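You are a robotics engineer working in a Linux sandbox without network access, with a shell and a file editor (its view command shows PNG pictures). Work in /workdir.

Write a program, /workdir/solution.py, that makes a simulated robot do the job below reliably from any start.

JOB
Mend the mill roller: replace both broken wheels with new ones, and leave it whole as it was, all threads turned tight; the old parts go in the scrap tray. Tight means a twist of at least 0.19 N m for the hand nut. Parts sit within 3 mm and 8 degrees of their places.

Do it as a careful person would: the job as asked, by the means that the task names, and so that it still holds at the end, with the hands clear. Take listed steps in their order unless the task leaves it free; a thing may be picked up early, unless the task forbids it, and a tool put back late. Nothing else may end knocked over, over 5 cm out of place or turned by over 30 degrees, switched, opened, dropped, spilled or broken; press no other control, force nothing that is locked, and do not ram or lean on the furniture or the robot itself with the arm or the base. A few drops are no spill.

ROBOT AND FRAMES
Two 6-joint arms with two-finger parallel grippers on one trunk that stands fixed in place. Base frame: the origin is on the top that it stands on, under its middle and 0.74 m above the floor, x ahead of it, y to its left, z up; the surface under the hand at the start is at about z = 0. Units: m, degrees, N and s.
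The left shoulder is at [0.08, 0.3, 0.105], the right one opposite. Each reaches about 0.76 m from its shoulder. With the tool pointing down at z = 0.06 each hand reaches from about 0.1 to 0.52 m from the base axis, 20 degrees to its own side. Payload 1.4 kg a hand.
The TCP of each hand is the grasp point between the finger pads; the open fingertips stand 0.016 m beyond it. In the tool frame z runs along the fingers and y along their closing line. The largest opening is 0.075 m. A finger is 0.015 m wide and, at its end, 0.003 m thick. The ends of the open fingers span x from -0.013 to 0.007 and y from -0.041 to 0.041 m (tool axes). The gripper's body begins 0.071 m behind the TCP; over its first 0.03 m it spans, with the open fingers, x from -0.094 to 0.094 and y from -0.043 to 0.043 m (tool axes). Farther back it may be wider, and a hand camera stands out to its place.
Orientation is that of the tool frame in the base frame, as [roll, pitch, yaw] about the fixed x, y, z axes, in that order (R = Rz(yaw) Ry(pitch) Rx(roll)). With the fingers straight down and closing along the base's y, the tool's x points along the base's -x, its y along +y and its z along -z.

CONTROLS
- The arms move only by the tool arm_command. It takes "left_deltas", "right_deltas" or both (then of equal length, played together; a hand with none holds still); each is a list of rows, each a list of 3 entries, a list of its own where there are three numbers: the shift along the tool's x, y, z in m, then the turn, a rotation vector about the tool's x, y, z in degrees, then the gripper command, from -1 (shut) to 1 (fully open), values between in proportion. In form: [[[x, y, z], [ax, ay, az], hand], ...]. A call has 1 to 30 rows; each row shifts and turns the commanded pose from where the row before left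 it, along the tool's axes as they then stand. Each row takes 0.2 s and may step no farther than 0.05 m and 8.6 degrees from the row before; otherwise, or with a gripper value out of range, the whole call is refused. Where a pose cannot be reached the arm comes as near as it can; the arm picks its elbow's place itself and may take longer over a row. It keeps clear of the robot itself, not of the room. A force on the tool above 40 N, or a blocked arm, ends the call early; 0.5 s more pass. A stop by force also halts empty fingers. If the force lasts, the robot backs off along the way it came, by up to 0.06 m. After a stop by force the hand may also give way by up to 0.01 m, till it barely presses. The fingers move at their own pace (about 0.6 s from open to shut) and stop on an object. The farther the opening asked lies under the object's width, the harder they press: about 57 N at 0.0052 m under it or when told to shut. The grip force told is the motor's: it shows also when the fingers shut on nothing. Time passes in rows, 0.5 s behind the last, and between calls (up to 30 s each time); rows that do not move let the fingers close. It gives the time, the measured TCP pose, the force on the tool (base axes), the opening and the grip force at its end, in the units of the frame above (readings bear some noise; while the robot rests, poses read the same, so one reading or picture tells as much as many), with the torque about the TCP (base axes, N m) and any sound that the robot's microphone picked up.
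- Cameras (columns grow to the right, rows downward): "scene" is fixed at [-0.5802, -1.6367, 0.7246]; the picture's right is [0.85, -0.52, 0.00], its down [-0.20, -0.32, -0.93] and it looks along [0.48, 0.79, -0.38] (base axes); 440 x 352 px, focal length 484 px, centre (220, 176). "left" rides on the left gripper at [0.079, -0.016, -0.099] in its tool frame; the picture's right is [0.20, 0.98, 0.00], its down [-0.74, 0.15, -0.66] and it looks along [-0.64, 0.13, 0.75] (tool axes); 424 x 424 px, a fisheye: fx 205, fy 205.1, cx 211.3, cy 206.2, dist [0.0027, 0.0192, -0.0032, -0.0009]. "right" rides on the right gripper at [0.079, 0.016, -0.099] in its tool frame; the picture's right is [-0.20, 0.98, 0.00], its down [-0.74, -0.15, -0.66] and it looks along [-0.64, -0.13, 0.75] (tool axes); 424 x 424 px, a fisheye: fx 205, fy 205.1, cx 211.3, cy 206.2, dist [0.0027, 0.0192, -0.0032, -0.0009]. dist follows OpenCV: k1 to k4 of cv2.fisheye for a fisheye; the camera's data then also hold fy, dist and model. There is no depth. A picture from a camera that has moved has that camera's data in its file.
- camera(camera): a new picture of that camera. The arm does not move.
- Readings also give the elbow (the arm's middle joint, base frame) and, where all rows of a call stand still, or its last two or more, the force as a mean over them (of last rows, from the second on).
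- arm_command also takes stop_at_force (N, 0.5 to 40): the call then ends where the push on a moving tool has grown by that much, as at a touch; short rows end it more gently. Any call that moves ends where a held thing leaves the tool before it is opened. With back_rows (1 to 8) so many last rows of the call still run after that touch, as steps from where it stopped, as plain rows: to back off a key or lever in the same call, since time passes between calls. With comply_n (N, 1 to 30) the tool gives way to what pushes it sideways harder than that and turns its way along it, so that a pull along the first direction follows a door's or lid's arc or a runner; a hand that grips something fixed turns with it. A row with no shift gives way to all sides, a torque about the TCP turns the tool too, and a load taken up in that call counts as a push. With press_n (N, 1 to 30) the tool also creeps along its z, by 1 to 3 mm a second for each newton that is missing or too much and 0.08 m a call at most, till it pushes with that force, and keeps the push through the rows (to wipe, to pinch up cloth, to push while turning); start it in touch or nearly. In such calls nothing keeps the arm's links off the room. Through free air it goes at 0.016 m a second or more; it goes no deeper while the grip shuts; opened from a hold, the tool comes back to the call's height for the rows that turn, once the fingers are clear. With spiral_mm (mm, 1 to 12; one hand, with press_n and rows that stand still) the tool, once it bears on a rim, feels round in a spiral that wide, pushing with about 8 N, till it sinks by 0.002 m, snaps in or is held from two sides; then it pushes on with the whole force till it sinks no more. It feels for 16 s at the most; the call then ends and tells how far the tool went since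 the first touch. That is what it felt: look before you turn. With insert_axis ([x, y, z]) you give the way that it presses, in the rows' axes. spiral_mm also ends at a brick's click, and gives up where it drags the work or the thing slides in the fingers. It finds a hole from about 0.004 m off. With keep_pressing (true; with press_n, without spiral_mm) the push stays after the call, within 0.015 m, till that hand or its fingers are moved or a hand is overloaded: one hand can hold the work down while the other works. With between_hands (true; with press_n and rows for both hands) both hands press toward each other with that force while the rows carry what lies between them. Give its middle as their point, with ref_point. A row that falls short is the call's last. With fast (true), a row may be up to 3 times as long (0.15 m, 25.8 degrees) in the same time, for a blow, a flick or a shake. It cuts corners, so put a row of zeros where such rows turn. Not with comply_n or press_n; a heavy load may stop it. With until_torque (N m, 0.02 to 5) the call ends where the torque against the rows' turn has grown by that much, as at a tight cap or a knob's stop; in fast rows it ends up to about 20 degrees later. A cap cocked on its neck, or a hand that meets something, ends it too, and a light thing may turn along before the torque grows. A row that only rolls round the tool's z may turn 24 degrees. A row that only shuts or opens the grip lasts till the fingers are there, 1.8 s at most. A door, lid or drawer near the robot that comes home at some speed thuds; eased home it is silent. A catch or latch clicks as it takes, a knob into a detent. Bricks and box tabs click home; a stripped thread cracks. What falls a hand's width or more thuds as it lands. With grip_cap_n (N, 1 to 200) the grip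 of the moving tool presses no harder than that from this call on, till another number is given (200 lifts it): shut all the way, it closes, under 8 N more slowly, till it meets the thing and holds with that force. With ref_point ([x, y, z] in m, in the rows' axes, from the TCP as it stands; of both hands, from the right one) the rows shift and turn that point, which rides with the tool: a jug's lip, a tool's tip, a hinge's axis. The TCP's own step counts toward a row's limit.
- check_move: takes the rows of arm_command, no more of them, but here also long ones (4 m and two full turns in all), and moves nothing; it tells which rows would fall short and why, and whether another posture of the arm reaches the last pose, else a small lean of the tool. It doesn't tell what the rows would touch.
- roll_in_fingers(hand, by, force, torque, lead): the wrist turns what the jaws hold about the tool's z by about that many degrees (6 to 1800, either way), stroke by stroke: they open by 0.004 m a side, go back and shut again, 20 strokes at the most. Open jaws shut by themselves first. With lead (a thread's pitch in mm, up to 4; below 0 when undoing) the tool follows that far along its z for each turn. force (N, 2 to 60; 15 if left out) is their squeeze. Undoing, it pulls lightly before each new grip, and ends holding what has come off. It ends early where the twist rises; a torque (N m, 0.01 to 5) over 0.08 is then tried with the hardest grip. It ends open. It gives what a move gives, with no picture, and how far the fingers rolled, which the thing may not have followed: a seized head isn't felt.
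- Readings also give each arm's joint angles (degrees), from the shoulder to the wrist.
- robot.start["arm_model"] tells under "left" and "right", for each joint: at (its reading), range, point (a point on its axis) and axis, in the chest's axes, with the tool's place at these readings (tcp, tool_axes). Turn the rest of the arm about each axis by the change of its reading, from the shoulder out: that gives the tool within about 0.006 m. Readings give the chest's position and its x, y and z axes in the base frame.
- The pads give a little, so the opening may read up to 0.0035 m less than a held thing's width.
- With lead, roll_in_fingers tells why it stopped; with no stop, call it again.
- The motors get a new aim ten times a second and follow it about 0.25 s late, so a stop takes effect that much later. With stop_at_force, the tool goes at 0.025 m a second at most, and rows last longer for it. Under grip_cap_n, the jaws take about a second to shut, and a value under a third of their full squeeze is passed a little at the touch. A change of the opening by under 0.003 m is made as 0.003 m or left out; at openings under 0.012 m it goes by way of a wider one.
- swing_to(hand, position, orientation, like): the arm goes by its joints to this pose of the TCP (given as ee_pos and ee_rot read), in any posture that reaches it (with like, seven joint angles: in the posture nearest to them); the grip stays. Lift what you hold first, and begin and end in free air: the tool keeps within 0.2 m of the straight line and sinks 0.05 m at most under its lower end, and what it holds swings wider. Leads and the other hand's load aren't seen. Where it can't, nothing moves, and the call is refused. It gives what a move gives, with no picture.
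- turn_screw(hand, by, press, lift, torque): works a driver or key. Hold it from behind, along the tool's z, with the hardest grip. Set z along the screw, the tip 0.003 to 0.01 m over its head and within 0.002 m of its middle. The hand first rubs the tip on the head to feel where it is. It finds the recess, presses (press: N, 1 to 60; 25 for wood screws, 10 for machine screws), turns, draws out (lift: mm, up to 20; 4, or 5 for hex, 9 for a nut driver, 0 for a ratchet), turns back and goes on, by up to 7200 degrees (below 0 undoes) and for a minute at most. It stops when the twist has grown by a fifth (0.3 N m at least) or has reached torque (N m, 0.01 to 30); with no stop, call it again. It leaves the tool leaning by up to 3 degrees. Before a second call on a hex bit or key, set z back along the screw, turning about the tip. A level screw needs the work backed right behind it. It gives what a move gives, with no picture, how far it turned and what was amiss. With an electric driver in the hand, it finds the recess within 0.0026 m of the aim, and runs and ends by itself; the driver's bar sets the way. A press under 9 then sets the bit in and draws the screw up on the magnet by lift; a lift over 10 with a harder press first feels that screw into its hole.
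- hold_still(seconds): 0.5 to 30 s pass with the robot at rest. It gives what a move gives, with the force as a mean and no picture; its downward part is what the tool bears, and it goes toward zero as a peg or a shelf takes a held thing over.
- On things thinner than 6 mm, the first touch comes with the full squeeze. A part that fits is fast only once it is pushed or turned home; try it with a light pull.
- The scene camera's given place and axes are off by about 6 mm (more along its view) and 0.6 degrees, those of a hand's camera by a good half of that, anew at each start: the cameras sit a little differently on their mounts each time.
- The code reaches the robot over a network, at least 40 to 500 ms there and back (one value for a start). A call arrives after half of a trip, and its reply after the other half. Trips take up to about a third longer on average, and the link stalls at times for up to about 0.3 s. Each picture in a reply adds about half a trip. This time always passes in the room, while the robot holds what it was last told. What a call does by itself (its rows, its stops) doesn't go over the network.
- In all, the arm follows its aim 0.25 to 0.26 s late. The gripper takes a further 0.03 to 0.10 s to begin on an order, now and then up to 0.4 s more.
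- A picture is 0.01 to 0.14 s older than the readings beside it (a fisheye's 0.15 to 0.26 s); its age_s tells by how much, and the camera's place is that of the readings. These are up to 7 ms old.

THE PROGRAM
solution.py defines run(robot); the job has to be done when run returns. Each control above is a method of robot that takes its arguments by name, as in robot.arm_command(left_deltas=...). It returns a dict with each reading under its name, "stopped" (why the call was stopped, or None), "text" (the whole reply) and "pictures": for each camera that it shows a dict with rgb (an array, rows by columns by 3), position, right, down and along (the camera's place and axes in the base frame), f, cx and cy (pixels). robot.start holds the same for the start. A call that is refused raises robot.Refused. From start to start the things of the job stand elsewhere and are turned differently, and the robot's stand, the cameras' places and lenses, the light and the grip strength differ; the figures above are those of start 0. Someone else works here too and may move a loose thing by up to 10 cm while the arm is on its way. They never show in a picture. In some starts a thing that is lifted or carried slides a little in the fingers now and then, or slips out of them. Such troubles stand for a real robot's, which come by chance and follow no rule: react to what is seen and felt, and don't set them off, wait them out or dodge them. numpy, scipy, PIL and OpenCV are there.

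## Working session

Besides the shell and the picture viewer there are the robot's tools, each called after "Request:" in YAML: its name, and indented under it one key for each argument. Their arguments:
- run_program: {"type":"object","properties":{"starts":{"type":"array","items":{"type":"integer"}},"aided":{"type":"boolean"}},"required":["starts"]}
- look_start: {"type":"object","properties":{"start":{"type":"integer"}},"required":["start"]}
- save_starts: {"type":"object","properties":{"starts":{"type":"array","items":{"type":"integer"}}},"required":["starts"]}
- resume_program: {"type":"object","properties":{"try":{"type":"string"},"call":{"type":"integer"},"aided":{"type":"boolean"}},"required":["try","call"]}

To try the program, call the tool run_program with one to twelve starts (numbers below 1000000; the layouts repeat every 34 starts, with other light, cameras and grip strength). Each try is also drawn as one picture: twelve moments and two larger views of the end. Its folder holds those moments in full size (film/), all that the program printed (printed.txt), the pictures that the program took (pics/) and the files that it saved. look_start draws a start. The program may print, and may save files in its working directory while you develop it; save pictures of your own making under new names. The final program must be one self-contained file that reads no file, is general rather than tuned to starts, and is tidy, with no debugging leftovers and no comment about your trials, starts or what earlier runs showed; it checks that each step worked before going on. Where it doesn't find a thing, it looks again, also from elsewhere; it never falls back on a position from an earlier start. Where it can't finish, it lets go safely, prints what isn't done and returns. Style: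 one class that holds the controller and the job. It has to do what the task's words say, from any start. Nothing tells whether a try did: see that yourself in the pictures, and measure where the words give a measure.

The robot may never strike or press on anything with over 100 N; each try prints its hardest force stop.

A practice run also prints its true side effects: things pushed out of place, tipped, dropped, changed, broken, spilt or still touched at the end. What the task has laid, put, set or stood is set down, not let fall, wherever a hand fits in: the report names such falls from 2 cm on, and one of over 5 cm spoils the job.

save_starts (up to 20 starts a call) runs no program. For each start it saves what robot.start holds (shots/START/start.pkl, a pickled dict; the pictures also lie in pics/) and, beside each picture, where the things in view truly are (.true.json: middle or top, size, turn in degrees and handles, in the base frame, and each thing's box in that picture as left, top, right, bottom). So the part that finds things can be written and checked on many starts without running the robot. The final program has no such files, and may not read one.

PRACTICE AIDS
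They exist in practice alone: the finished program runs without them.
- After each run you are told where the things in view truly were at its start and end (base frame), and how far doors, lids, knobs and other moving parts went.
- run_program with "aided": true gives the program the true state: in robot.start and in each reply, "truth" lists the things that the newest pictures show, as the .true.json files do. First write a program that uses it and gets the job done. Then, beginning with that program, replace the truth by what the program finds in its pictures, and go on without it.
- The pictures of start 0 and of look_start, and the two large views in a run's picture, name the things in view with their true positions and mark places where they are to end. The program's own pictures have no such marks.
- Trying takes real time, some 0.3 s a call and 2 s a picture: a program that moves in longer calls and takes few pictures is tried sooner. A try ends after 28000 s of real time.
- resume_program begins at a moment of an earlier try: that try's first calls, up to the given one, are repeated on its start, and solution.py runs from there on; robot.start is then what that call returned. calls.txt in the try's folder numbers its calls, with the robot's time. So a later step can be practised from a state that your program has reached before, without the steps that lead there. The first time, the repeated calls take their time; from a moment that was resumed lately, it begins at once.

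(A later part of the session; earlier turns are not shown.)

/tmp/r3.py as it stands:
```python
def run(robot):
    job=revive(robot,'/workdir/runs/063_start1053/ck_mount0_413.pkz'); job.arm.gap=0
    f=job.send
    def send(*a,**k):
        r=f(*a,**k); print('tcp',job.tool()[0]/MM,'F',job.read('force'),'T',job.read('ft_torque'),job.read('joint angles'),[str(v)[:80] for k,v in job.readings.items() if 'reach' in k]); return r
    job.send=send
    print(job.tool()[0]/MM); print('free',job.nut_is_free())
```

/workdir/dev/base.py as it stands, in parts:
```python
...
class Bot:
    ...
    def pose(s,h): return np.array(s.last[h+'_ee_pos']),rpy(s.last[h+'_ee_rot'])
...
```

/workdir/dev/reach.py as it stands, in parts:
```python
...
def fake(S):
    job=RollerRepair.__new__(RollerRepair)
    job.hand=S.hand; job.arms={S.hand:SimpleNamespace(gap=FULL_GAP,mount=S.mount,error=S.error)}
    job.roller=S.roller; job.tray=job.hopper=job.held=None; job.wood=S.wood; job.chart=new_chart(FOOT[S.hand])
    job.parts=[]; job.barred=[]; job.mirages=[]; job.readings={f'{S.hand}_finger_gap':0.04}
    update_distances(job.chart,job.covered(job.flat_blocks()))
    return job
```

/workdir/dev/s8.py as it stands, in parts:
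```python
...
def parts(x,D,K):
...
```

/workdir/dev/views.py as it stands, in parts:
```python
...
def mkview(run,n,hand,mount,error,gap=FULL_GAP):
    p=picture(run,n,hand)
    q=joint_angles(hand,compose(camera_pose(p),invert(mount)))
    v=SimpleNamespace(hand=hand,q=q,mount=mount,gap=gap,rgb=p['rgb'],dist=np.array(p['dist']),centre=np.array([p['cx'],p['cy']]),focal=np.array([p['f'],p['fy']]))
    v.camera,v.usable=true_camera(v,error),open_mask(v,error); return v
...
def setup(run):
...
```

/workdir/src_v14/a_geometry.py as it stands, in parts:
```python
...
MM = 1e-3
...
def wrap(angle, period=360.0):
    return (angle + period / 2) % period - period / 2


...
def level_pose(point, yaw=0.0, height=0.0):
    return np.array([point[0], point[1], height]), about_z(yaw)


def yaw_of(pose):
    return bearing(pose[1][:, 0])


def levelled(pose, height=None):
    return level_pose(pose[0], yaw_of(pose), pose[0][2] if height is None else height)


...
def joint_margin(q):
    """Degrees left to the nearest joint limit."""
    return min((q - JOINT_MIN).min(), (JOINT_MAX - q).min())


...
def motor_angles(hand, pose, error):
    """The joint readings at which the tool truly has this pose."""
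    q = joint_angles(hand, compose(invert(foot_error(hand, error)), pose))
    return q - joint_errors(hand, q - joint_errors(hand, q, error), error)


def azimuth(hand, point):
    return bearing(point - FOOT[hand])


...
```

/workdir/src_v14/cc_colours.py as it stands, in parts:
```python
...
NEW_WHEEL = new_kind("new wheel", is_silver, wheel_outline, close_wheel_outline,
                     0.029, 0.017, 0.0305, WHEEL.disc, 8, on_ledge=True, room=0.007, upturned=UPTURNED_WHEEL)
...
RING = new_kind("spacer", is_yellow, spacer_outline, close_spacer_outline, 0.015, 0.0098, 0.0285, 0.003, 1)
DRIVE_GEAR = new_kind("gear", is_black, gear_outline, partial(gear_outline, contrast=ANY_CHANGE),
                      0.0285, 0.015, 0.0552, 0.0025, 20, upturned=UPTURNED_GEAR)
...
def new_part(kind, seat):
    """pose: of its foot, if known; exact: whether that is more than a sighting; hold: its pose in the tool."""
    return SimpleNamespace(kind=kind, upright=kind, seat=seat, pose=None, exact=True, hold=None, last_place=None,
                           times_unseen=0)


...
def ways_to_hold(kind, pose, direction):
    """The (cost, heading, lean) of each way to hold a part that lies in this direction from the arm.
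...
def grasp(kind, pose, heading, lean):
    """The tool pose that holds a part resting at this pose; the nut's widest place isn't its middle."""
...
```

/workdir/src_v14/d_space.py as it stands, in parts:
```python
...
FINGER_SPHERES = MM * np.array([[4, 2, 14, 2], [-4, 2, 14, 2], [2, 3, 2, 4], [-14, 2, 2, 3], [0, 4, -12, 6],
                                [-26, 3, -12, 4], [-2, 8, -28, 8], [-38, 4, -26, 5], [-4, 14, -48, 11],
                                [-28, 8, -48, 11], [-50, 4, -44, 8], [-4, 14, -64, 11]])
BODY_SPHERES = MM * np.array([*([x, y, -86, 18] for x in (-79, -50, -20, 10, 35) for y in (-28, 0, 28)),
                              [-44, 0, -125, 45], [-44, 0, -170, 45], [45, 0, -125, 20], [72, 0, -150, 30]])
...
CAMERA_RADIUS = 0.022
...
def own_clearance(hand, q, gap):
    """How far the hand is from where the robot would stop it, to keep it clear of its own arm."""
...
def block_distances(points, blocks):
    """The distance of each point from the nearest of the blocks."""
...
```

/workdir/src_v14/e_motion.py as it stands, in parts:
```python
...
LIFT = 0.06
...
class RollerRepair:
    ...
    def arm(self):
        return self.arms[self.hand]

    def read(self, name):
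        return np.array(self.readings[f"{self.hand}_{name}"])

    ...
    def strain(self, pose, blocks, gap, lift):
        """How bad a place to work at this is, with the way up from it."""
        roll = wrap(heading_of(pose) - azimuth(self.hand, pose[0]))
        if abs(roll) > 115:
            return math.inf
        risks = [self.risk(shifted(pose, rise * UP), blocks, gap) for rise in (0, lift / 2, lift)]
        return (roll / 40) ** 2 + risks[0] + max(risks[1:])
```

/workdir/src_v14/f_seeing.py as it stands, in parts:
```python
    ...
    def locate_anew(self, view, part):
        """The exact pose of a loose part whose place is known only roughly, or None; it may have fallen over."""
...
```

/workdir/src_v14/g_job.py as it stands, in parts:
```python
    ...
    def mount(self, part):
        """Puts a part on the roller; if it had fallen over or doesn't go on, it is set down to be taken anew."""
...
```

```bash
cd /workdir && cat src/c_models.py; grep -n "def ways_to_hold" -A40 src/*.py | head -80
```

```text
# ---------------------------------------------------------------- outlines of the things

BRIGHTER = np.array([0.65, 0.6, 0.3])
LESS_GREEN = np.array([1.0, -0.7, 0.0])
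LESS_BLUE = np.array([0.6, 0.2, -0.8])
LESS_PALE = np.array([0.1, -0.2, -0.95])
LESS_YELLOW = np.array([-0.3, -0.45, 0.85])
ANY_CHANGE = np.zeros(3)

PLATE = (0.07, 0.055, 0.012)
FLANGE = (0.036, 0.016)
BORE = 0.0167
NUT_SEAT = 0.1485
ROLLER_TOP = 0.176
SHAFT_TOP = 0.148
STUD_TOP = 0.158
PITCH = 0.0015
# The radius and top of the shaft, and of the spacers and the wheels that stay on it.
BARE_ROLLER = ((0.012, STUD_TOP), (0.016, 0.08), (0.029, 0.061))
TRAY = (0.08, 0.06, 0.03)
TRAY_FLOOR = 0.004
HOPPER = (0.132, 0.143)
WHEEL = SimpleNamespace(height=0.017, disc=0.0073, hub=0.0158,
                        tooth=[(21.0, -19.9), (26.8, -7.1), (28.7, -0.6), (28.8, 5.5), (21.0, 9.3)])
SPACER = SimpleNamespace(height=0.0094, radius=0.0147)
GEAR = SimpleNamespace(height=0.0147, disc=0.0091, tooth=[(25.6, -4.5), (28.1, -1.4), (28.2, 2.7), (25.7, 6.0)])
NUT = SimpleNamespace(mean_radius=0.0212, wave=0.00267, lobes=(0.0157, 0.0261),
                      middle=0.0203, stem=0.0117, insert=0.0072)


def ring(radius, count):
    angles = np.linspace(0, 2 * np.pi, count, endpoint=False)
    radial = np.stack([np.cos(angles), np.sin(angles), 0 * angles], 1)
    return radius * radial, np.cross(UP, radial)


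def polyline(corners, counts, margin=0.1):
    """Points and tangents along the stretches between consecutive corners."""
    points, tangents = [], []
    for a, b, count in zip(corners[:-1], corners[1:], counts):
        shares = np.linspace(margin, 1 - margin, count) if count > 1 else np.full(count, 0.5)
        points.append(a + shares[:, None] * (b - a))
        tangents.append(np.tile((b - a) / np.linalg.norm(b - a), (count, 1)))
    return np.concatenate(points), np.concatenate(tangents)


def rectangle(half_x, half_y, count, margin=0.1):
    corners = np.array([[1, -1, 0], [1, 1, 0], [-1, 1, 0], [-1, -1, 0], [1, -1, 0]]) * [half_x, half_y, 0]
    return polyline(corners, [count] * 4, margin)


def facing(eye, points, tangents):
    """Whether the wall under a counter-clockwise contour is turned toward the eye."""
    return ((eye - points) * np.cross(tangents, UP)).sum(1) > 0


def on_near_side(eye, points):
    return ((eye - points)[:, :2] * points[:, :2]).sum(1) > 0


def silhouette(eye, points, tangents, bottom, top):
    """The outline of an upright prism: its foot where it faces the eye, else its top."""
    return points + np.where(facing(eye, points, tangents), bottom, top)[:, None] * UP


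def behind(eye, points, radius, bottom, top, centre=(0.0, 0.0)):
    """Whether an upright cylinder stands between the eye and each point."""
    start, way = points[:, :2] - centre, eye - points
    rise = np.where(np.abs(way[:, 2]) < 1e-6, 1e-6, way[:, 2])
    ends = np.sort(np.clip((np.array([[bottom], [top]]) - points[:, 2]) / rise, 0, 1), axis=0)
    nearest = np.clip(-(start * way[:, :2]).sum(1) / ((way[:, :2] ** 2).sum(1) + 1e-12), *ends)
    return (ends[1] > ends[0]) & (np.linalg.norm(start + nearest[:, None] * way[:, :2], axis=1) < radius)


def finger_outline(eye):
    groups = []
    for side in (-1, 1):
        points, tangents = polyline((FINGER + [0, FULL_GAP / 2, 0]) * [1, side, 1], (16, 2, 1, 7, 12))
        groups.append(edges(points, -side * tangents, BRIGHTER, points[:, 2] > -0.032 - (points[:, 0] > 0)))
    return joined(*groups)


def stand_outline(eye, pile_top=ROLLER_TOP):
    """The base plate and the green flange on it."""
    points, tangents = rectangle(*PLATE[:2], 24, 0.04)
    points = silhouette(eye, points, tangents, 0, PLATE[2])
    plate = edges(points, tangents, BRIGHTER, ~behind(eye, points, 0.031, 0.02, pile_top), "plate")
    points, tangents = ring(FLANGE[0], 48)
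    points = silhouette(eye, points, tangents, PLATE[2], FLANGE[1])
    return joined(plate, edges(points, tangents, LESS_GREEN, ~behind(eye, points, 0.031, 0.02, pile_top), "flange"))


def knob_contour():
    angles = np.linspace(0, 2 * np.pi, 80, endpoint=False)
    points = ring(1.0, 80)[0] * (NUT.mean_radius + NUT.wave * np.cos(5 * angles))[:, None]
    tangents = np.roll(points, -1, 0) - np.roll(points, 1, 0)
    return points, tangents / np.linalg.norm(tangents, axis=1, keepdims=True)


def nut_outline(eye):
    """The five-lobed knob, with its foot at the origin and a lobe along x."""
    points, tangents = knob_contour()
    return edges(silhouette(eye, points, tangents, *NUT.lobes), tangents, LESS_BLUE,
                 facing(eye, points, tangents) == on_near_side(eye, points), "nut")


def prism_outline(eye, points, tangents, ends, hiders):
    """The outline of a blue prism seen from any side, where no cylinder (radius, bottom, top) overlaps it."""
    walls = facing(eye, points, tangents)
    lines = [(points + end * UP, tangents * np.sign(eye[2] - end), walls != (side * (eye[2] - end) > 0))
             for end, side in zip(ends, (-1, 1))]
    lines += [(points + height * UP, np.outer(2 * walls - 1, UP), walls != np.roll(walls, -1))
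              for height in np.linspace(*ends, 7)[1:-1]]
    groups = []
    for spots, along, keep in lines:
        overlapped = np.any([behind(eye, 2 * spots - eye, *hider) for hider in hiders], 0)
        groups.append(edges(spots, along, LESS_BLUE, keep & ~overlapped))
    return joined(*groups)


def tilted_nut_outline(eye, tilt, height):
    """The nut tilted about y, with the middle of its knob at this height over the origin."""
    axes = about_y(tilt) @ about_z(180)
    foot = height * UP - NUT.middle * axes[:, 2]
    eye = (eye - foot) @ axes
    # The knob's edge is rounded, so it looks the thinner the more its face is turned to the eye.
    steepness = abs(eye[2] - NUT.middle) / np.linalg.norm(eye - NUT.middle * UP)
    rim = NUT.middle + np.array([-0.003, 0.003]) * (1 + math.sqrt((1 - steepness) / (1 + steepness)))
    knob, tangents = knob_contour()
    insert, along = ring(NUT.insert, 16)
    outline = joined(prism_outline(eye, 1.04 * knob, tangents, rim, [(NUT.stem, 0, NUT.middle), (0.018, *rim)]),
                     prism_outline(eye, *ring(NUT.stem, 36), (0, rim[0]), [(NUT.mean_radius, *rim)]),
                     edges(insert, -along, -LESS_BLUE, eye[2] < -0.3 * np.linalg.norm(eye)))
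    return edges(foot + outline.points @ axes.T, outline.tangents @ axes.T, outline.contrast)


def toothed(tooth, count, samples):
    """The contour of count teeth, each given by its corners as (radius in mm, angle)."""
    corners = [about_z(angle + 360 * k / count)[:, 0] * radius * MM for k in range(count) for radius, angle in tooth]
    return polyline(np.array(corners + corners[:1]), samples * count, 0.25)


def bore_outline(height, contrast, samples=7):
    points, tangents = rectangle(BORE / 2, BORE / 2, samples, 0.15)
    return edges(points + height * UP, -tangents, contrast)


def wheel_outline(eye, contrast=LESS_PALE):
    """The top faces of a crusher wheel; its shiny sides take the colour of the table."""
    points, tangents = toothed(WHEEL.tooth, 8, [2, 2, 1, 3, 3])
    points = points + WHEEL.disc * UP
    teeth = edges(points, tangents, contrast, ~behind(eye, points, WHEEL.hub + MM, 0, WHEEL.height))
    return joined(teeth, bore_outline(WHEEL.height, contrast))


def close_wheel_outline(eye):
    points, tangents = toothed(WHEEL.tooth, 8, [2, 2, 1, 3, 3])
    hub, along = ring(WHEEL.hub, 36)
    return joined(wheel_outline(eye, ANY_CHANGE),
                  edges(points, tangents, ANY_CHANGE, on_near_side(eye, points) & facing(eye, points, tangents)),
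                  edges(hub + WHEEL.height * UP, along, ANY_CHANGE, ~facing(eye, hub, along)))


def upturned_wheel_outline(eye):
    points, tangents = toothed([(radius, -angle) for radius, angle in WHEEL.tooth[::-1]], 8, [3, 1, 2, 2, 3])
    return joined(edges(points + WHEEL.height * UP, tangents, LESS_PALE), bore_outline(WHEEL.height, LESS_PALE))


def broken_wheel_outline(eye):
    """Some of its teeth are missing, but its bore looks the same whichever side is up."""
    return bore_outline(WHEEL.height, ANY_CHANGE, 10)


def spacer_outline(eye):
    points, tangents = ring(SPACER.radius, 48)
    return joined(edges(silhouette(eye, points, tangents, 0, SPACER.height), tangents, LESS_YELLOW),
                  bore_outline(SPACER.height, LESS_YELLOW))


def close_spacer_outline(eye):
    """From close by its whole rim shows, and it looks a little larger."""
    points, tangents = ring(SPACER.radius + 0.3 * MM, 48)
    height = SPACER.height + 0.3 * MM
    return joined(edges(points, tangents, ANY_CHANGE, facing(eye, points, tangents)),
                  edges(points + height * UP, tangents, ANY_CHANGE), bore_outline(height, ANY_CHANGE))


def gear_outline(eye, contrast=BRIGHTER, raised=0.0):
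    points, tangents = toothed(GEAR.tooth, 20, [1, 1, 1, 1])
    outer = facing(eye, points, tangents) == on_near_side(eye, points)
    return joined(edges(silhouette(eye, points, tangents, raised, raised + GEAR.disc), tangents, contrast, outer),
                  bore_outline(GEAR.height, ANY_CHANGE))
src/cc_colours.py:174:def ways_to_hold(kind, pose, direction):
src/cc_colours.py-175-    """The (cost, heading, lean) of each way to hold a part that lies in this direction from the arm.
src/cc_colours.py-176-
src/cc_colours.py-177-    What has fallen over is taken leaning far, to be tipped by leaning the other way; else it can only be moved.
src/cc_colours.py-178-    """
src/cc_colours.py-179-    if kind.tilt:
src/cc_colours.py-180-        tipping = [(0, back, lean) for back, lean in zip((0, 180), TIPPING_LEANS)]
src/cc_colours.py-181-        moving = [(55 + abs(aside) + lean, back + aside, lean)
src/cc_colours.py-182-                  for back in (0, 180) for aside in around(60, 30) for lean in (5, 40)]
src/cc_colours.py-183-        return [(cost, yaw_of(pose) + 180 * (kind.tilt < 0) + lobe + heading, lean)
src/cc_colours.py-184-                for lobe in range(0, 360, min(kind.period, 360 // kind.teeth))
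src/cc_colours.py-185-                for cost, heading, lean in tipping + moving]
src/cc_colours.py-186-    step = 36 if kind is HAND_NUT else 6
src/cc_colours.py-187-    first = direction + wrap(yaw_of(pose) - direction, step)
src/cc_colours.py-188-    return [(((lean - 15) / 8) ** 2, heading, lean) for heading in first + around(108, step) for lean in LEANS]
src/cc_colours.py-189-
src/cc_colours.py-190-
src/cc_colours.py-191-def grasp(kind, pose, heading, lean):
src/cc_colours.py-192-    """The tool pose that holds a part resting at this pose; the nut's widest place isn't its middle."""
src/cc_colours.py-193-    axes, slant = attitude(heading, lean), math.sin(math.radians(lean))
src/cc_colours.py-194-    along_lobe = math.cos(math.radians(360 / kind.period * (heading - yaw_of(pose))))
src/cc_colours.py-195-    ahead = 0.005 * along_lobe - 0.002 if kind is HAND_NUT else 0.0
src/cc_colours.py-196-    if kind.tilt:
src/cc_colours.py-197-        ahead = 0.007 * (slant - (kind.colour is is_blue) * along_lobe * math.cos(math.radians(kind.tilt)))
src/cc_colours.py-198-    tips = about_z(heading) @ [ahead, 0, kind.grip + FINGER[2, 0] * abs(slant)]
src/cc_colours.py-199-    return compose((pose[0], pose[1] @ about_z(-yaw_of(pose))), (tips - TIP * axes[:, 2], axes))
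src/cc_colours.py-200-
src/cc_colours.py-201-
src/cc_colours.py-202-def tipped(kind, hold, lean):
src/cc_colours.py-203-    """The kind and hold of what has fallen over, once the hand has tipped it back as far as the wrist allows."""
src/cc_colours.py-204-    standing_disc = SimpleNamespace(**{**vars(kind), "tilt": 90, "middle": kind.radius})
src/cc_colours.py-205-    on_edge, swing = (NUT_ON_SIDE, min(abs(kind.tilt), 80)) if kind.colour is is_blue else (standing_disc, 90)
src/cc_colours.py-206-    axes = (attitude(0, lean + swing) if lean < 0 else attitude(180, max(lean - swing, TIPPING_LEANS[0]))).T
src/cc_colours.py-207-    return on_edge, (hold[0] + kind.middle * hold[1][:, 2] - on_edge.middle * axes[:, 2], axes)
```

```bash
cd /workdir && cat dev/reach.py; echo ------; cat dev/harness.py; echo -----; cat dev/w2.py dev/r3.py; cat mk.sh; tail -60 runs/093_start102013/calls.txt | cut -c1-200
```

```text
exec(open('/workdir/dev/views.py').read())
np.set_printoptions(precision=1, suppress=True, linewidth=190)
def fake(S):
    job=RollerRepair.__new__(RollerRepair)
    job.hand=S.hand; job.arms={S.hand:SimpleNamespace(gap=FULL_GAP,mount=S.mount,error=S.error)}
    job.roller=S.roller; job.tray=job.hopper=job.held=None; job.wood=S.wood; job.chart=new_chart(FOOT[S.hand])
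    job.parts=[]; job.barred=[]; job.mirages=[]; job.readings={f'{S.hand}_finger_gap':0.04}
    update_distances(job.chart,job.covered(job.flat_blocks()))
    return job
------


# ---- dev harness
import pickle, os, time
np.set_printoptions(precision=2, suppress=True, linewidth=170)


class Logged:
    def __init__(s, robot, n=0):
        s.r, s.start, s.Refused, s.n, s.log = robot, robot.start, robot.Refused, n, [dict(robot.start)]

    def __getattr__(s, name):
        def f(**k):
            r = getattr(s.r, name)(**k)
            s.n += 1
            d = dict(r); d['call'] = (name, k); d['n'] = s.n
            s.log.append(d)
            return r
        return f


def things(d):
    T = d['truth']
    return T['things'] if isinstance(T, dict) else T


def checkpoint(job, name):
    d = {k: v for k, v in job.__dict__.items() if k != 'robot'}
    pickle.dump((job.robot.n, d), open(f'ck_{name}.pkl', 'wb'))
    print('ck', name, job.robot.n)


def restore(robot, path):
    n, d = pickle.load(open(path, 'rb'))
    job = RollerRepair.__new__(RollerRepair)
    job.__dict__.update(d)
    job.robot = Logged(robot, n)
    job.robot.log[0] = dict(job.readings)
    return job


def dump(job, **extra):
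    pickle.dump(job.robot.log, open('log.pkl', 'wb'))
    pickle.dump(extra, open('extra.pkl', 'wb'))
    checkpoint(job, 'end')


def tell(job, tag=''):
    p, R = job.tool()
    print(tag, 'p', p / MM, 'F', job.read('force'), 'T', job.read('ft_torque'), 'gap %.1f' % (job.read('finger_gap') / MM),
          'g', job.read('grasp_force'), job.readings['stopped'] or '', job.readings.get('sound', '') or '')


def tilt_of(pose):
    return math.degrees(math.acos(np.clip(pose[1][2, 2], -1, 1)))
-----

def run(robot):
    name = '085_start68032' if robot.start['right_ee_pos'][1] > 0 else '085_start102002'
    job = rebuild(robot, name); job.__class__ = Dev
    rebuilt = job.parts[::-1]
    for p in rebuilt[0 if '68032' in name else 2:]: p.pose = None
    update_distances(job.chart, job.covered(job.flat_blocks()))
    job.rise(job.tool(), 0.03)
    job.take_stock()
    if '68032' in name and rebuilt[0].pose[0][1] < 0.1:
        rebuilt[0].pose, rebuilt[2].pose = rebuilt[2].pose, rebuilt[0].pose
    print([(p.kind.name, (p.pose[0] / MM).round()) for p in rebuilt])
    for count in range(1, 2 if '68032' in name else 6):
        print(count, job.persist(partial(job.build_up, rebuilt[:count])))
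    job.withdraw()
def rebuild(robot,run):
    s=pickle.load(open(f'/tmp/cal_{run}.pkl','rb'))
    job=RollerRepair.__new__(RollerRepair)
    job.robot=Logged(robot,0); job.readings=robot.start; job.hand=s.hand
    job.arms={s.hand:SimpleNamespace(gap=FULL_GAP,mount=s.mount,error=s.error)}
    job.roller,job.wood,job.chart=s.roller,s.wood,new_chart(FOOT[s.hand]); job.tray=job.hopper=job.held=None
    job.parts=[new_part(NEW_WHEEL if kind is OLD_WHEEL else kind,seat) for kind,seat in PILE]
    for p in job.parts[1:]: p.pose=levelled(job.roller,p.seat)
    job.barred,job.mirages,job.knocks=[],[],0
    return job
#!/bin/bash
cd /workdir; cat src/*.py dev/harness.py "$@" > solution.py; python3 -m py_compile solution.py
351 613.9 s arm_command
352 617.3 s arm_command
353 617.4 s camera
354 621.4 s arm_command
355 622.5 s arm_command
356 625.6 s arm_command
357 625.7 s camera
358 627.9 s arm_command
359 628.0 s camera
360 629.4 s arm_command
361 632.9 s arm_command
362 632.9 s camera
363 637.0 s arm_command
364 638.2 s arm_command
365 641.3 s arm_command
366 641.4 s camera
367 643.6 s arm_command
368 643.7 s camera
369 645.0 s arm_command
370 648.5 s arm_command
371 648.5 s camera
372 652.7 s arm_command
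373 653.8 s arm_command
374 656.9 s arm_command
375 657.0 s camera
376 659.2 s arm_command
377 659.2 s camera
378 660.8 s arm_command
379 664.3 s arm_command
380 664.4 s camera
381 668.2 s arm_command
382 669.3 s arm_command
383 672.5 s arm_command
384 672.5 s camera
385 674.7 s arm_command
386 674.7 s camera
387 676.1 s arm_command
388 679.5 s arm_command
389 679.5 s camera
390 683.4 s arm_command
391 684.5 s arm_command
392 687.7 s arm_command
393 687.7 s camera
394 689.9 s arm_command
395 690.0 s camera
396 691.3 s arm_command
397 694.7 s arm_command
398 694.8 s camera
399 698.8 s arm_command
400 699.9 s arm_command
401 703.0 s arm_command
402 703.0 s camera
403 705.2 s arm_command
404 705.3 s camera
405 706.6 s arm_command
406 710.1 s arm_command
407 710.1 s camera
408 714.1 s arm_command
409 715.3 s arm_command
410 719.0 s arm_command
```

```bash
cd /workdir && cat /tmp/mont.py; python3 /tmp/mont.py runs/093_start102013 295 330 400; ls runs/093_start102013/pics | grep png | tail -50 | tr '\n' ' '; sed -n 95,173p src/cc_colours.py; cat dev/views.py
```

```text
import sys,glob,os
from PIL import Image, ImageDraw
d=sys.argv[1]; a,b=int(sys.argv[2]),int(sys.argv[3]); s=int(sys.argv[4]) if len(sys.argv)>4 else 212
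fs=sorted([f for f in glob.glob(d+'/pics/*.png') if a<=int(os.path.basename(f).split('_')[0])<=b], key=lambda f:int(os.path.basename(f).split('_')[0]))
cols=min(len(fs),1696//s); rows=(len(fs)+cols-1)//cols
im=Image.new('RGB',(cols*s,rows*s))
for i,f in enumerate(fs):
    t=Image.open(f).convert('RGB').resize((s,s)); ImageDraw.Draw(t).text((3,3),os.path.basename(f)[:-4],fill=(255,255,0))
    im.paste(t,(i%cols*s,i//cols*s))
im.save('pics/m.png'); print(len(fs))
6
211_right.png 227_right.png 246_right.png 251_right.png 263_right.png 281_right.png 288_right.png 292_right.png 295_right.png 306_right.png 315_right.png 319_right.png 321_right.png 327_right.png 338_right.png 341_right.png 344_right.png 356_right.png 359_right.png 362_right.png 366_right.png 368_right.png 371_right.png 376_right.png 378_right.png 381_right.png 385_right.png 387_right.png 390_right.png 395_right.png 397_right.png 400_right.png 404_right.png 406_right.png 409_right.png 413_right.png 416_right.png 419_right.png 423_right.png 425_right.png 428_right.png 432_right.png 434_right.png 438_right.png 442_right.png 444_right.png 447_right.png 451_right.png 453_right.png 456_right.png                 resting_nut(55, 0.021, 0.016, 360), NUT_ON_SIDE, resting_nut(180, 0.007, 0.0, 72))
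LEANS = range(-35, 45, 5)
TIPPING_LEANS = (-35, 45)
# The parts that come off, from the top down, with the height of each one's seat.
PILE = ((HAND_NUT, NUT_SEAT), (DRIVE_GEAR, 0.133), (RING, 0.123), (OLD_WHEEL, 0.1065),
        (RING, 0.0965), (OLD_WHEEL, 0.08))


def alike_turns(kind):
    """The turns at which a part's teeth look the same, but its square bore doesn't."""
    return np.arange(0, kind.period, 360 / kind.teeth)


def new_part(kind, seat):
    """pose: of its foot, if known; exact: whether that is more than a sighting; hold: its pose in the tool."""
    return SimpleNamespace(kind=kind, upright=kind, seat=seat, pose=None, exact=True, hold=None, last_place=None,
                           times_unseen=0)


def resting_poses(kind, pose, roller):
    """How a part may lie at about this pose: by the roller, it may also lean on the plate or lie on it."""
    local = compose(invert(roller), pose)[0][:2]
    beyond, side = max(zip(np.abs(local) - PLATE[:2], (0, 1)))
    slope = PLATE[2] / (kind.radius + np.clip(beyond, 0, kind.radius))
    tilt = turn(math.degrees(math.asin(slope)) * np.cross(UP, np.sign(local[side]) * roller[1][:, side]))
    leaning, on_plate = (pose[0] + slope * kind.radius * UP, tilt @ pose[1]), shifted(pose, PLATE[2] * UP)
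    return [pose] + [leaning] * int(beyond < kind.radius + 0.008) + [on_plate] * int(beyond < 0.015)


def nut_posture(view, poses):
    """The kind and the pose of the resting nut whose outline fits best near one of these poses."""
    shifts = MM * grid(around(15, 1.5), around(15, 1.5), [0])
    fits = [best_fit(view, kind.outline, poses, shifts, kind.period / 2, (3, 3, 3, 1, 1, 3), (0,))
            for kind in RESTING_NUTS]
    kind, fit = max(zip(RESTING_NUTS, fits), key=lambda option: option[1].good * option[1].share)
    return kind if kind.tilt else HAND_NUT, fit.pose


def disc_posture(view, kind, poses):
    """The kind and the pose of a wheel or gear near one of these poses: upright, unless it clearly isn't."""
    shifts = MM * grid(around(15, 1.2), around(15, 1.2), [0])
    upright, upturned = (best_fit(view, option.outline, poses, shifts, 45, (3, 3, 3, 1, 1, 3), alike_turns(kind))
                         for option in (kind, kind.upturned))
    return (kind.upturned, upturned.pose) if upturned.good > upright.good + 3 else (kind, upright.pose)


def held_pose(view, kind, tool, hold):
    """The pose of a part between the fingertips, where it may have slid or tipped, or None if it isn't made out.

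    Only a good fit can correct the hold; a fair one can but confirm it.
    """
    foot, axes = compose(tool, hold)
    shifts = MM * grid(around(7, 1.2), [0], around(7, 1.2)) @ hold[1]
    poses = [(foot - drop * UP, turn(tip * tool[1][:, 1]) @ axes)
             for drop in (0, 0.45 * kind.height) for tip in (0, -12, 12)]
    kept, moved = (best_fit(view, kind.close_outline, *search, (2, 2, 2, 2, 2, 3), (0,))
                   for search in ((poses[:1], shifts / 4, 3), (poses, shifts, 6)))
    fit = moved if moved.good > 1.1 * kept.good else kept
    off_tips = np.linalg.norm((tool[0] + TIP * tool[1][:, 2] - fit.pose[0])[:2])
    if fit.share > 0.75 and off_tips < kind.radius - 0.009:
        return fit.pose
    return poses[0] if kept.share > 0.5 and apart(kept.pose, fit.pose)[0] < 0.003 else None


def share_on_shaft(view, wood, kind, pose):
    """How much of a ring round the shaft, within a part at this pose, is seen to have that part's colour."""
    points = pose[0] + ring(0.0125, 32)[0] + 0.004 * UP
    points = points[~behind(view.camera[0], points, 0.0105, 0, STUD_TOP, pose[0][:2])]
    return kind.colour(sample(tints(view, wood), pixels(view, view.camera, points))).mean()


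def has_sunk(view, kind, pose):
    """Whether a wheel or gear is seen a spacer's height below this pose, rather than at it."""
    shifts = MM * grid(around(1, 1), around(1, 1), [0])
    seated, sunk = (best_fit(view, kind.close_outline, [shifted(pose, -drop * UP)], shifts, 0, [0.3] * 6, (0,))
                    for drop in (0, RING.height))
    return sunk.share > max(seated.share, 0.5)


import sys,glob,os,json,pickle
src=''.join(open(f).read() for f in sorted(glob.glob(os.environ.get('SRC','/workdir/src')+'/*.py'))); exec(src)
from PIL import Image
def picture(run,n,hand):
    p=json.load(open(f'{run}/pics/{n:03d}_{hand}.json')); p['rgb']=np.array(Image.open(f'{run}/pics/{n:03d}_{hand}.png').convert('RGB')); return p
def mkview(run,n,hand,mount,error,gap=FULL_GAP):
    p=picture(run,n,hand)
    q=joint_angles(hand,compose(camera_pose(p),invert(mount)))
    v=SimpleNamespace(hand=hand,q=q,mount=mount,gap=gap,rgb=p['rgb'],dist=np.array(p['dist']),centre=np.array([p['cx'],p['cy']]),focal=np.array([p['f'],p['fy']]))
    v.camera,v.usable=true_camera(v,error),open_mask(v,error); return v
def numbers(run,hand): return sorted(int(os.path.basename(f).split('_')[0]) for f in glob.glob(f'{run}/pics/*_{hand}.png'))
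def setup(run):
    cache=f'/tmp/cal_{os.path.basename(run)}.pkl'
    if os.path.exists(cache): return pickle.load(open(cache,'rb'))
    hand=max(HANDS,key=lambda h:len(numbers(run,h)))
    import gzip
    for f in sorted(glob.glob('/workdir/runs/061_*/ck_end.pkz')):
        d=pickle.load(gzip.open(f,'rb'))[1]; mount=d['arms'][hand].mount; break
    ns=numbers(run,hand)
    for first in range(1,6):
        views=[mkview(run,n,hand,mount,0*ERROR_SPREAD) for n in ns[first:first+9]]
        if abs(wrap(heading_of(compose(views[1].camera,invert(mount)))-heading_of(compose(views[0].camera,invert(mount))))-45)>8: continue
        found=calibration([views[i] for i in (0,1,4,3,2,5,6,7,8)])
        if found: break
    out=SimpleNamespace(hand=hand,mount=mount,error=found[0],roller=found[1],wood=wood_colour(views,found[0]))
    pickle.dump(out,open(cache,'wb')); return out
```

View /workdir/pics/m.png

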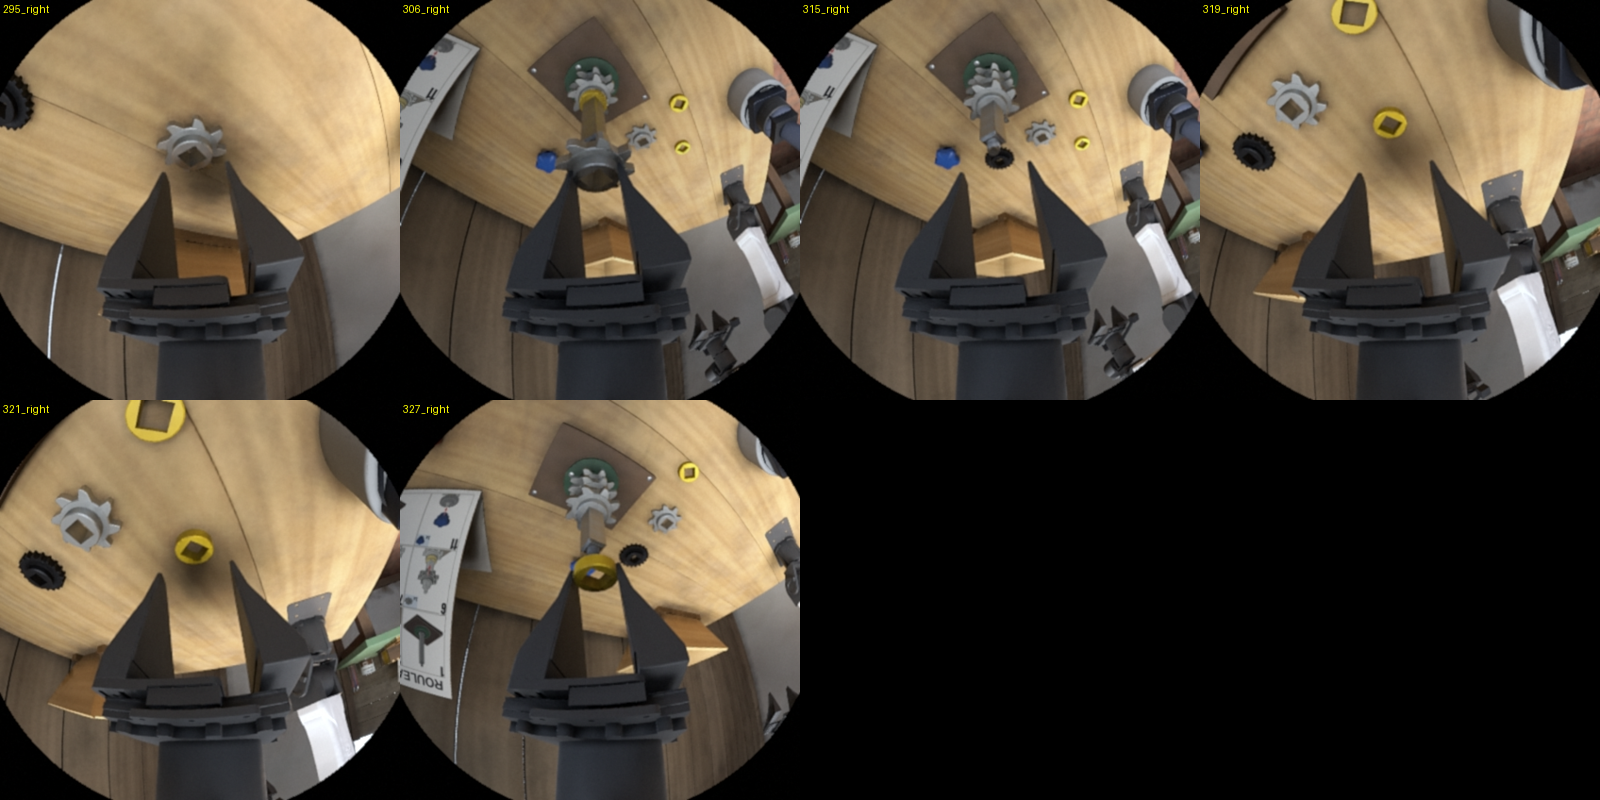

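```bash
cd /workdir && python3 /tmp/mont.py runs/093_start102013 356 378 420
```

```text
8
```

View /workdir/pics/m.png

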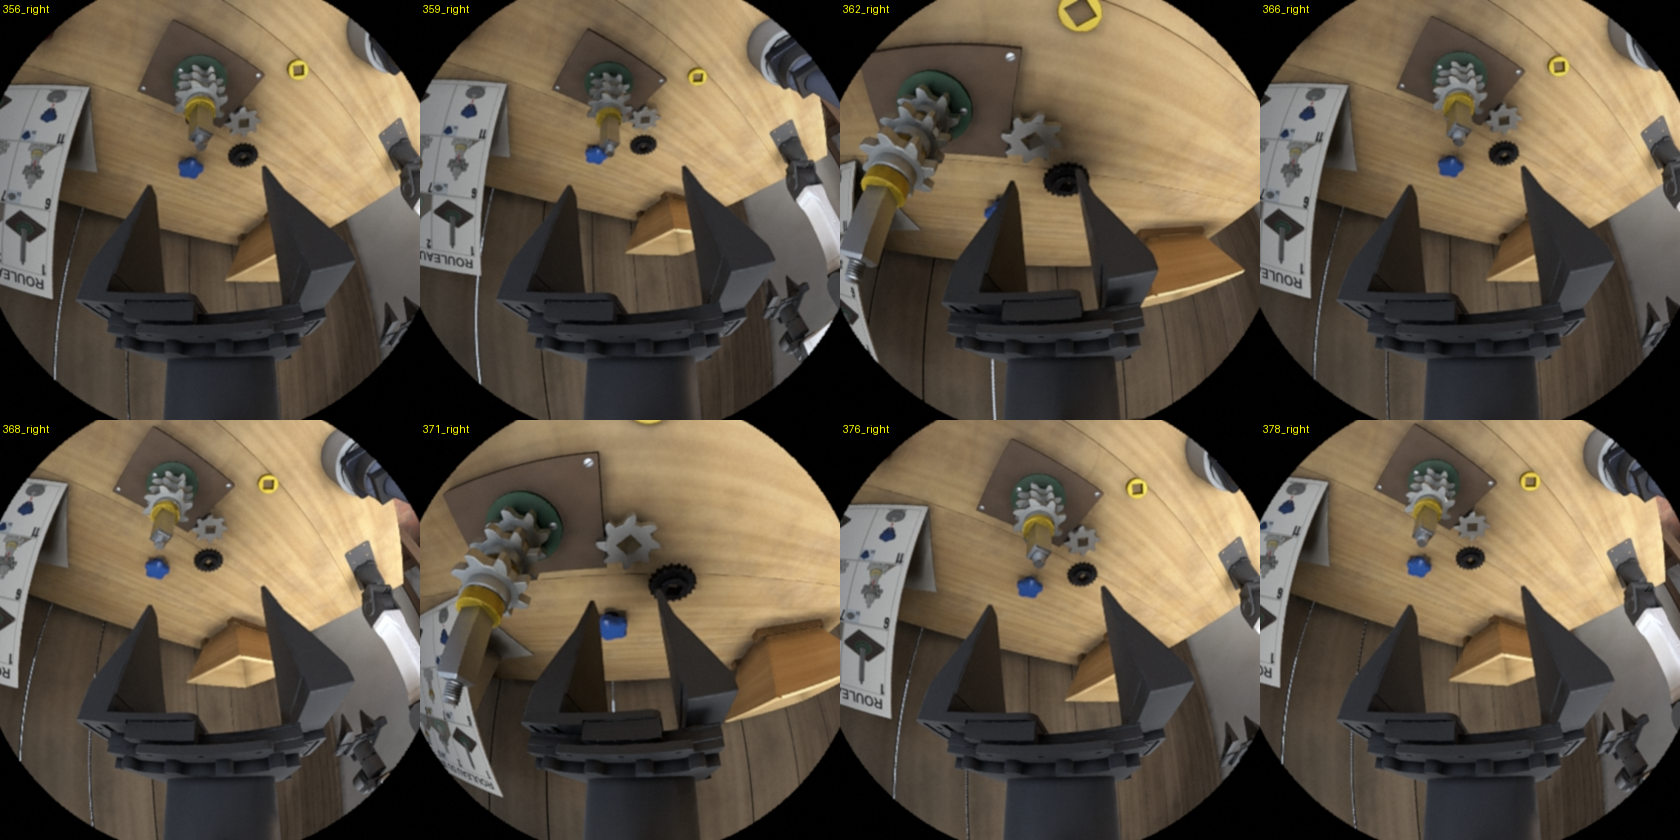

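```bash
cd /workdir && sed -n 50,96p src/cc_colours.py
```

```text
def is_black(tint):
    return (tint[..., 2] < -0.6) & (tint[..., 1] > 0.1) & (tint[..., 0] < 0.05) & ~is_blue(tint)


def is_rusty(tint):
    return (tint[..., 0] > 0.12) & (tint[..., 0] < 0.35) & (tint[..., 2] < -0.4) & (tint[..., 1] < 0.12)


def new_kind(name, colour, outline, close_outline, radius, height, width, grip, teeth, period=90, on_ledge=False,
             slack=0.004, room=0.015, tilt=0, middle=None, upturned=None):
    """outline: on the table; close_outline: before any background; width: where it is held, give or take slack;
    room: how much wider the fingers come down round it; grip: the fingertips' height above its foot;
    period: its symmetry; on_ledge: the fingertips rest on something there; upturned: its kind when upside down."""
    return SimpleNamespace(**locals(), opening=min(width + slack + room, FULL_GAP))


def resting_nut(tilt, middle, grip, period):
    """The nut at rest after a fall: tilted so far away from a lobe, with the middle of its knob at this height.

    It may turn in the fingers as they shut, so any width from its height to its breadth will do.
    """
    outline = partial(tilted_nut_outline, tilt=tilt, height=middle)
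    return new_kind("hand nut", is_blue, outline, outline, 0.024, middle + 0.024, 0.038, grip, 1, period,
                    on_ledge=grip == 0, slack=0.0133, tilt=tilt, middle=middle)


UPTURNED_WHEEL = new_kind("new wheel", is_silver, upturned_wheel_outline, None,
                          0.029, 0.017, 0.0555, 0.007, 8, tilt=180, middle=0.0133)
UPTURNED_GEAR = new_kind("gear", is_black, partial(gear_outline, raised=GEAR.height - GEAR.disc), None,
                         0.0285, 0.015, 0.0552, 0.005, 20, tilt=180, middle=0.01)
NEW_WHEEL = new_kind("new wheel", is_silver, wheel_outline, close_wheel_outline,
                     0.029, 0.017, 0.0305, WHEEL.disc, 8, on_ledge=True, room=0.007, upturned=UPTURNED_WHEEL)
OLD_WHEEL = new_kind("broken wheel", is_rusty, broken_wheel_outline, close_wheel_outline,
                     0.029, 0.017, 0.0305, WHEEL.disc, 8, on_ledge=True)
FALLEN_WHEEL = new_kind("broken wheel", is_rusty, broken_wheel_outline, close_wheel_outline,
                        0.029, 0.017, 0.049, 0.0, 1, on_ledge=True, slack=0.011)
RING = new_kind("spacer", is_yellow, spacer_outline, close_spacer_outline, 0.015, 0.0098, 0.0285, 0.003, 1)
DRIVE_GEAR = new_kind("gear", is_black, gear_outline, partial(gear_outline, contrast=ANY_CHANGE),
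                      0.0285, 0.015, 0.0552, 0.0025, 20, upturned=UPTURNED_GEAR)
HAND_NUT = new_kind("hand nut", is_blue, nut_outline, nut_outline, 0.024, 0.0275, 0.0473, 0.003, 5, period=72)
NUT_ON_SIDE = resting_nut(90, 0.02, 0.016, 360)
# Upright, on its stem and one lobe, on its stem and two lobes, on its side, upside down.
RESTING_NUTS = (resting_nut(0, NUT.middle, 0.003, 72), resting_nut(-46, 0.021, 0.005, 360),
                resting_nut(55, 0.021, 0.016, 360), NUT_ON_SIDE, resting_nut(180, 0.007, 0.0, 72))
LEANS = range(-35, 45, 5)
```

```bash
cd /workdir && cat > /tmp/r.py <<'E'
exec(open('/workdir/dev/reach.py').read())
S=setup('runs/093_start102013'); job=fake(S); print(S.roller[0]/MM,yaw_of(S.roller))
job.parts=[new_part(NEW_WHEEL,0.08),new_part(RING,0.0965)]
for p in job.parts: p.pose=levelled(job.roller,p.seat)
g=new_part(DRIVE_GEAR,0); g.pose=level_pose((0.312,-0.007)); job.parts.append(g)
w=new_part(NEW_WHEEL,0.1065); w.pose=level_pose((0.249,-0.059)); w.last_place=w.pose[0]; job.parts.append(w)
v=mkview('runs/093_start102013',371,S.hand,S.mount,S.error,0.0415)
w.pose=job.locate_anew(v,w); print(w.kind.tilt,w.pose[0]/MM,yaw_of(w.pose),w.pose[1][2,2]); w.pose=levelled(w.pose)
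blocks=job.blocks([w]); az=azimuth(job.hand,w.pose[0]); print('az',az)
def detail(pose,gap):
    q=motor_angles(job.hand,pose,job.arm.error)
    finger = FINGER_SPHERES + [0, gap / 2, 0, 0]
    sp=np.array([[*job.arm.mount[0], CAMERA_RADIUS], *BODY_SPHERES, *finger, *finger * [1, -1, 1, 1]])
    pts=pose[0]+sp[:,:3]@pose[1].T
    d=np.array([block_distances(pts,[b])-sp[:,3] for b in blocks]); b,s=np.unravel_index(d.argmin(),d.shape)
    return 'margin %.0f known %.0f (block r%.0f top%.0f, sphere %s) own %.0f'%(joint_margin(q),d.min()/MM,blocks[b][6]/MM,blocks[b][7]/MM,(sp[s]/MM).round(),own_clearance(job.hand,q,gap)/MM)
seen=set()
for cost,h,lean in sorted(ways_to_hold(w.kind,w.pose,az),key=lambda t:(t[2],wrap(t[1]))):
    key=(round(wrap(h)),lean)
    if key in seen or abs(wrap(h-az))>115: continue
    seen.add(key); p=grasp(w.kind,w.pose,h,lean)
    print(key,'%.0f'%job.strain(p,blocks,w.kind.opening,LIFT),detail(p,w.kind.opening))
E
python3 /tmp/r.py
```

```text
[ 216.9 -150.7    0. ] 90.62599403895722
180 [241.2 -61.4  -1.1] 40.477515890339376 0.9990511190524731
az 52.79747434022327
(-50, -35) 2618 margin 38 known -14 (block r29 top97, sphere [ -4. -51. -64.  11.]) own 154
(-5, -35) inf margin 7 known -5 (block r3 top12, sphere [ -4. -39.  14.   2.]) own 115
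(40, -35) inf margin -8 known -5 (block r3 top12, sphere [ -4. -39.  14.   2.]) own 52
(85, -35) inf margin -3 known 2 (block r28 top15, sphere [-38. -41. -26.   5.]) own 53
(130, -35) 1113 margin 20 known -5 (block r3 top12, sphere [-4. 39. 14.  2.]) own 112
(-50, 5) 2150 margin 20 known -5 (block r3 top12, sphere [  4. -39.  14.   2.]) own 155
(-35, 5) 1120 margin 35 known -5 (block r3 top12, sphere [  4. -39.  14.   2.]) own 157
(-20, 5) 1125 margin 37 known -5 (block r3 top12, sphere [  4. -39.  14.   2.]) own 162
(-5, 5) 1119 margin 38 known -5 (block r3 top12, sphere [  4. -39.  14.   2.]) own 168
(10, 5) 1112 margin 39 known -5 (block r3 top12, sphere [  4. -39.  14.   2.]) own 150
(25, 5) 1110 margin 39 known -5 (block r3 top12, sphere [  4. -39.  14.   2.]) own 128
(40, 5) 1111 margin 39 known -5 (block r3 top12, sphere [  4. -39.  14.   2.]) own 110
(55, 5) 1234 margin 39 known -10 (block r12 top158, sphere [  72.    0. -150.   30.]) own 99
(70, 5) 3052 margin 39 known -22 (block r12 top158, sphere [  72.    0. -150.   30.]) own 96
(85, 5) 4764 margin 39 known -32 (block r12 top158, sphere [ 80.  16. -99.  22.]) own 104
(100, 5) 2424 margin 38 known -9 (block r15 top106, sphere [ 80.  16. -99.  22.]) own 119
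(115, 5) 1113 margin 38 known -5 (block r3 top12, sphere [ 4. 39. 14.  2.]) own 140
(130, 5) 1113 margin 37 known -5 (block r3 top12, sphere [ 4. 39. 14.  2.]) own 153
(145, 5) 1118 margin 32 known -5 (block r3 top12, sphere [ 4. 39. 14.  2.]) own 152
(160, 5) 1131 margin 17 known -5 (block r3 top12, sphere [ 4. 39. 14.  2.]) own 154
(-50, 40) inf margin -5 known -5 (block r3 top12, sphere [  4. -39.  14.   2.]) own 155
(-35, 40) 1114 margin 11 known -5 (block r3 top12, sphere [  4. -39.  14.   2.]) own 154
(-20, 40) 1114 margin 30 known -5 (block r3 top12, sphere [  4. -39.  14.   2.]) own 155
(-5, 40) 1120 margin 45 known -5 (block r3 top12, sphere [  4. -39.  14.   2.]) own 158
(10, 40) 2331 margin 37 known -8 (block r29 top97, sphere [ -4. -51. -64.  11.]) own 145
(25, 40) 2574 margin 32 known -15 (block r29 top97, sphere [ -4. -51. -64.  11.]) own 106
(40, 40) 3345 margin 29 known -22 (block r29 top97, sphere [ 10. -28. -86.  18.]) own 74
(55, 40) 5643 margin 28 known -44 (block r29 top97, sphere [ 35. -28. -86.  18.]) own 56
(70, 40) 4864 margin 30 known -39 (block r29 top97, sphere [ 35.   0. -86.  18.]) own 58
(85, 40) 4429 margin 34 known -36 (block r29 top97, sphere [ 35.  28. -86.  18.]) own 80
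(100, 40) 4219 margin 40 known -34 (block r29 top97, sphere [ 35.  28. -86.  18.]) own 114
(115, 40) 2648 margin 45 known -15 (block r29 top97, sphere [ 10.  28. -86.  18.]) own 152
(130, 40) 2561 margin 25 known -14 (block r29 top97, sphere [ -4.  51. -64.  11.]) own 152
(145, 40) 2201 margin 7 known -5 (block r3 top12, sphere [ 4. 39. 14.  2.]) own 155
(160, 40) inf margin -9 known -5 (block r3 top12, sphere [ 4. 39. 14.  2.]) own 161
(-50, 45) inf margin -10 known -5 (block r3 top12, sphere [  4. -39.  14.   2.]) own 155
(-5, 45) 1115 margin 43 known -5 (block r3 top12, sphere [  4. -39.  14.   2.]) own 157
(40, 45) 3351 margin 24 known -23 (block r29 top97, sphere [ 10. -28. -86.  18.]) own 72
(85, 45) 4793 margin 29 known -36 (block r29 top97, sphere [ 35.  28. -86.  18.]) own 80
(130, 45) 2669 margin 21 known -15 (block r29 top97, sphere [ -4.  51. -64.  11.]) own 152
```

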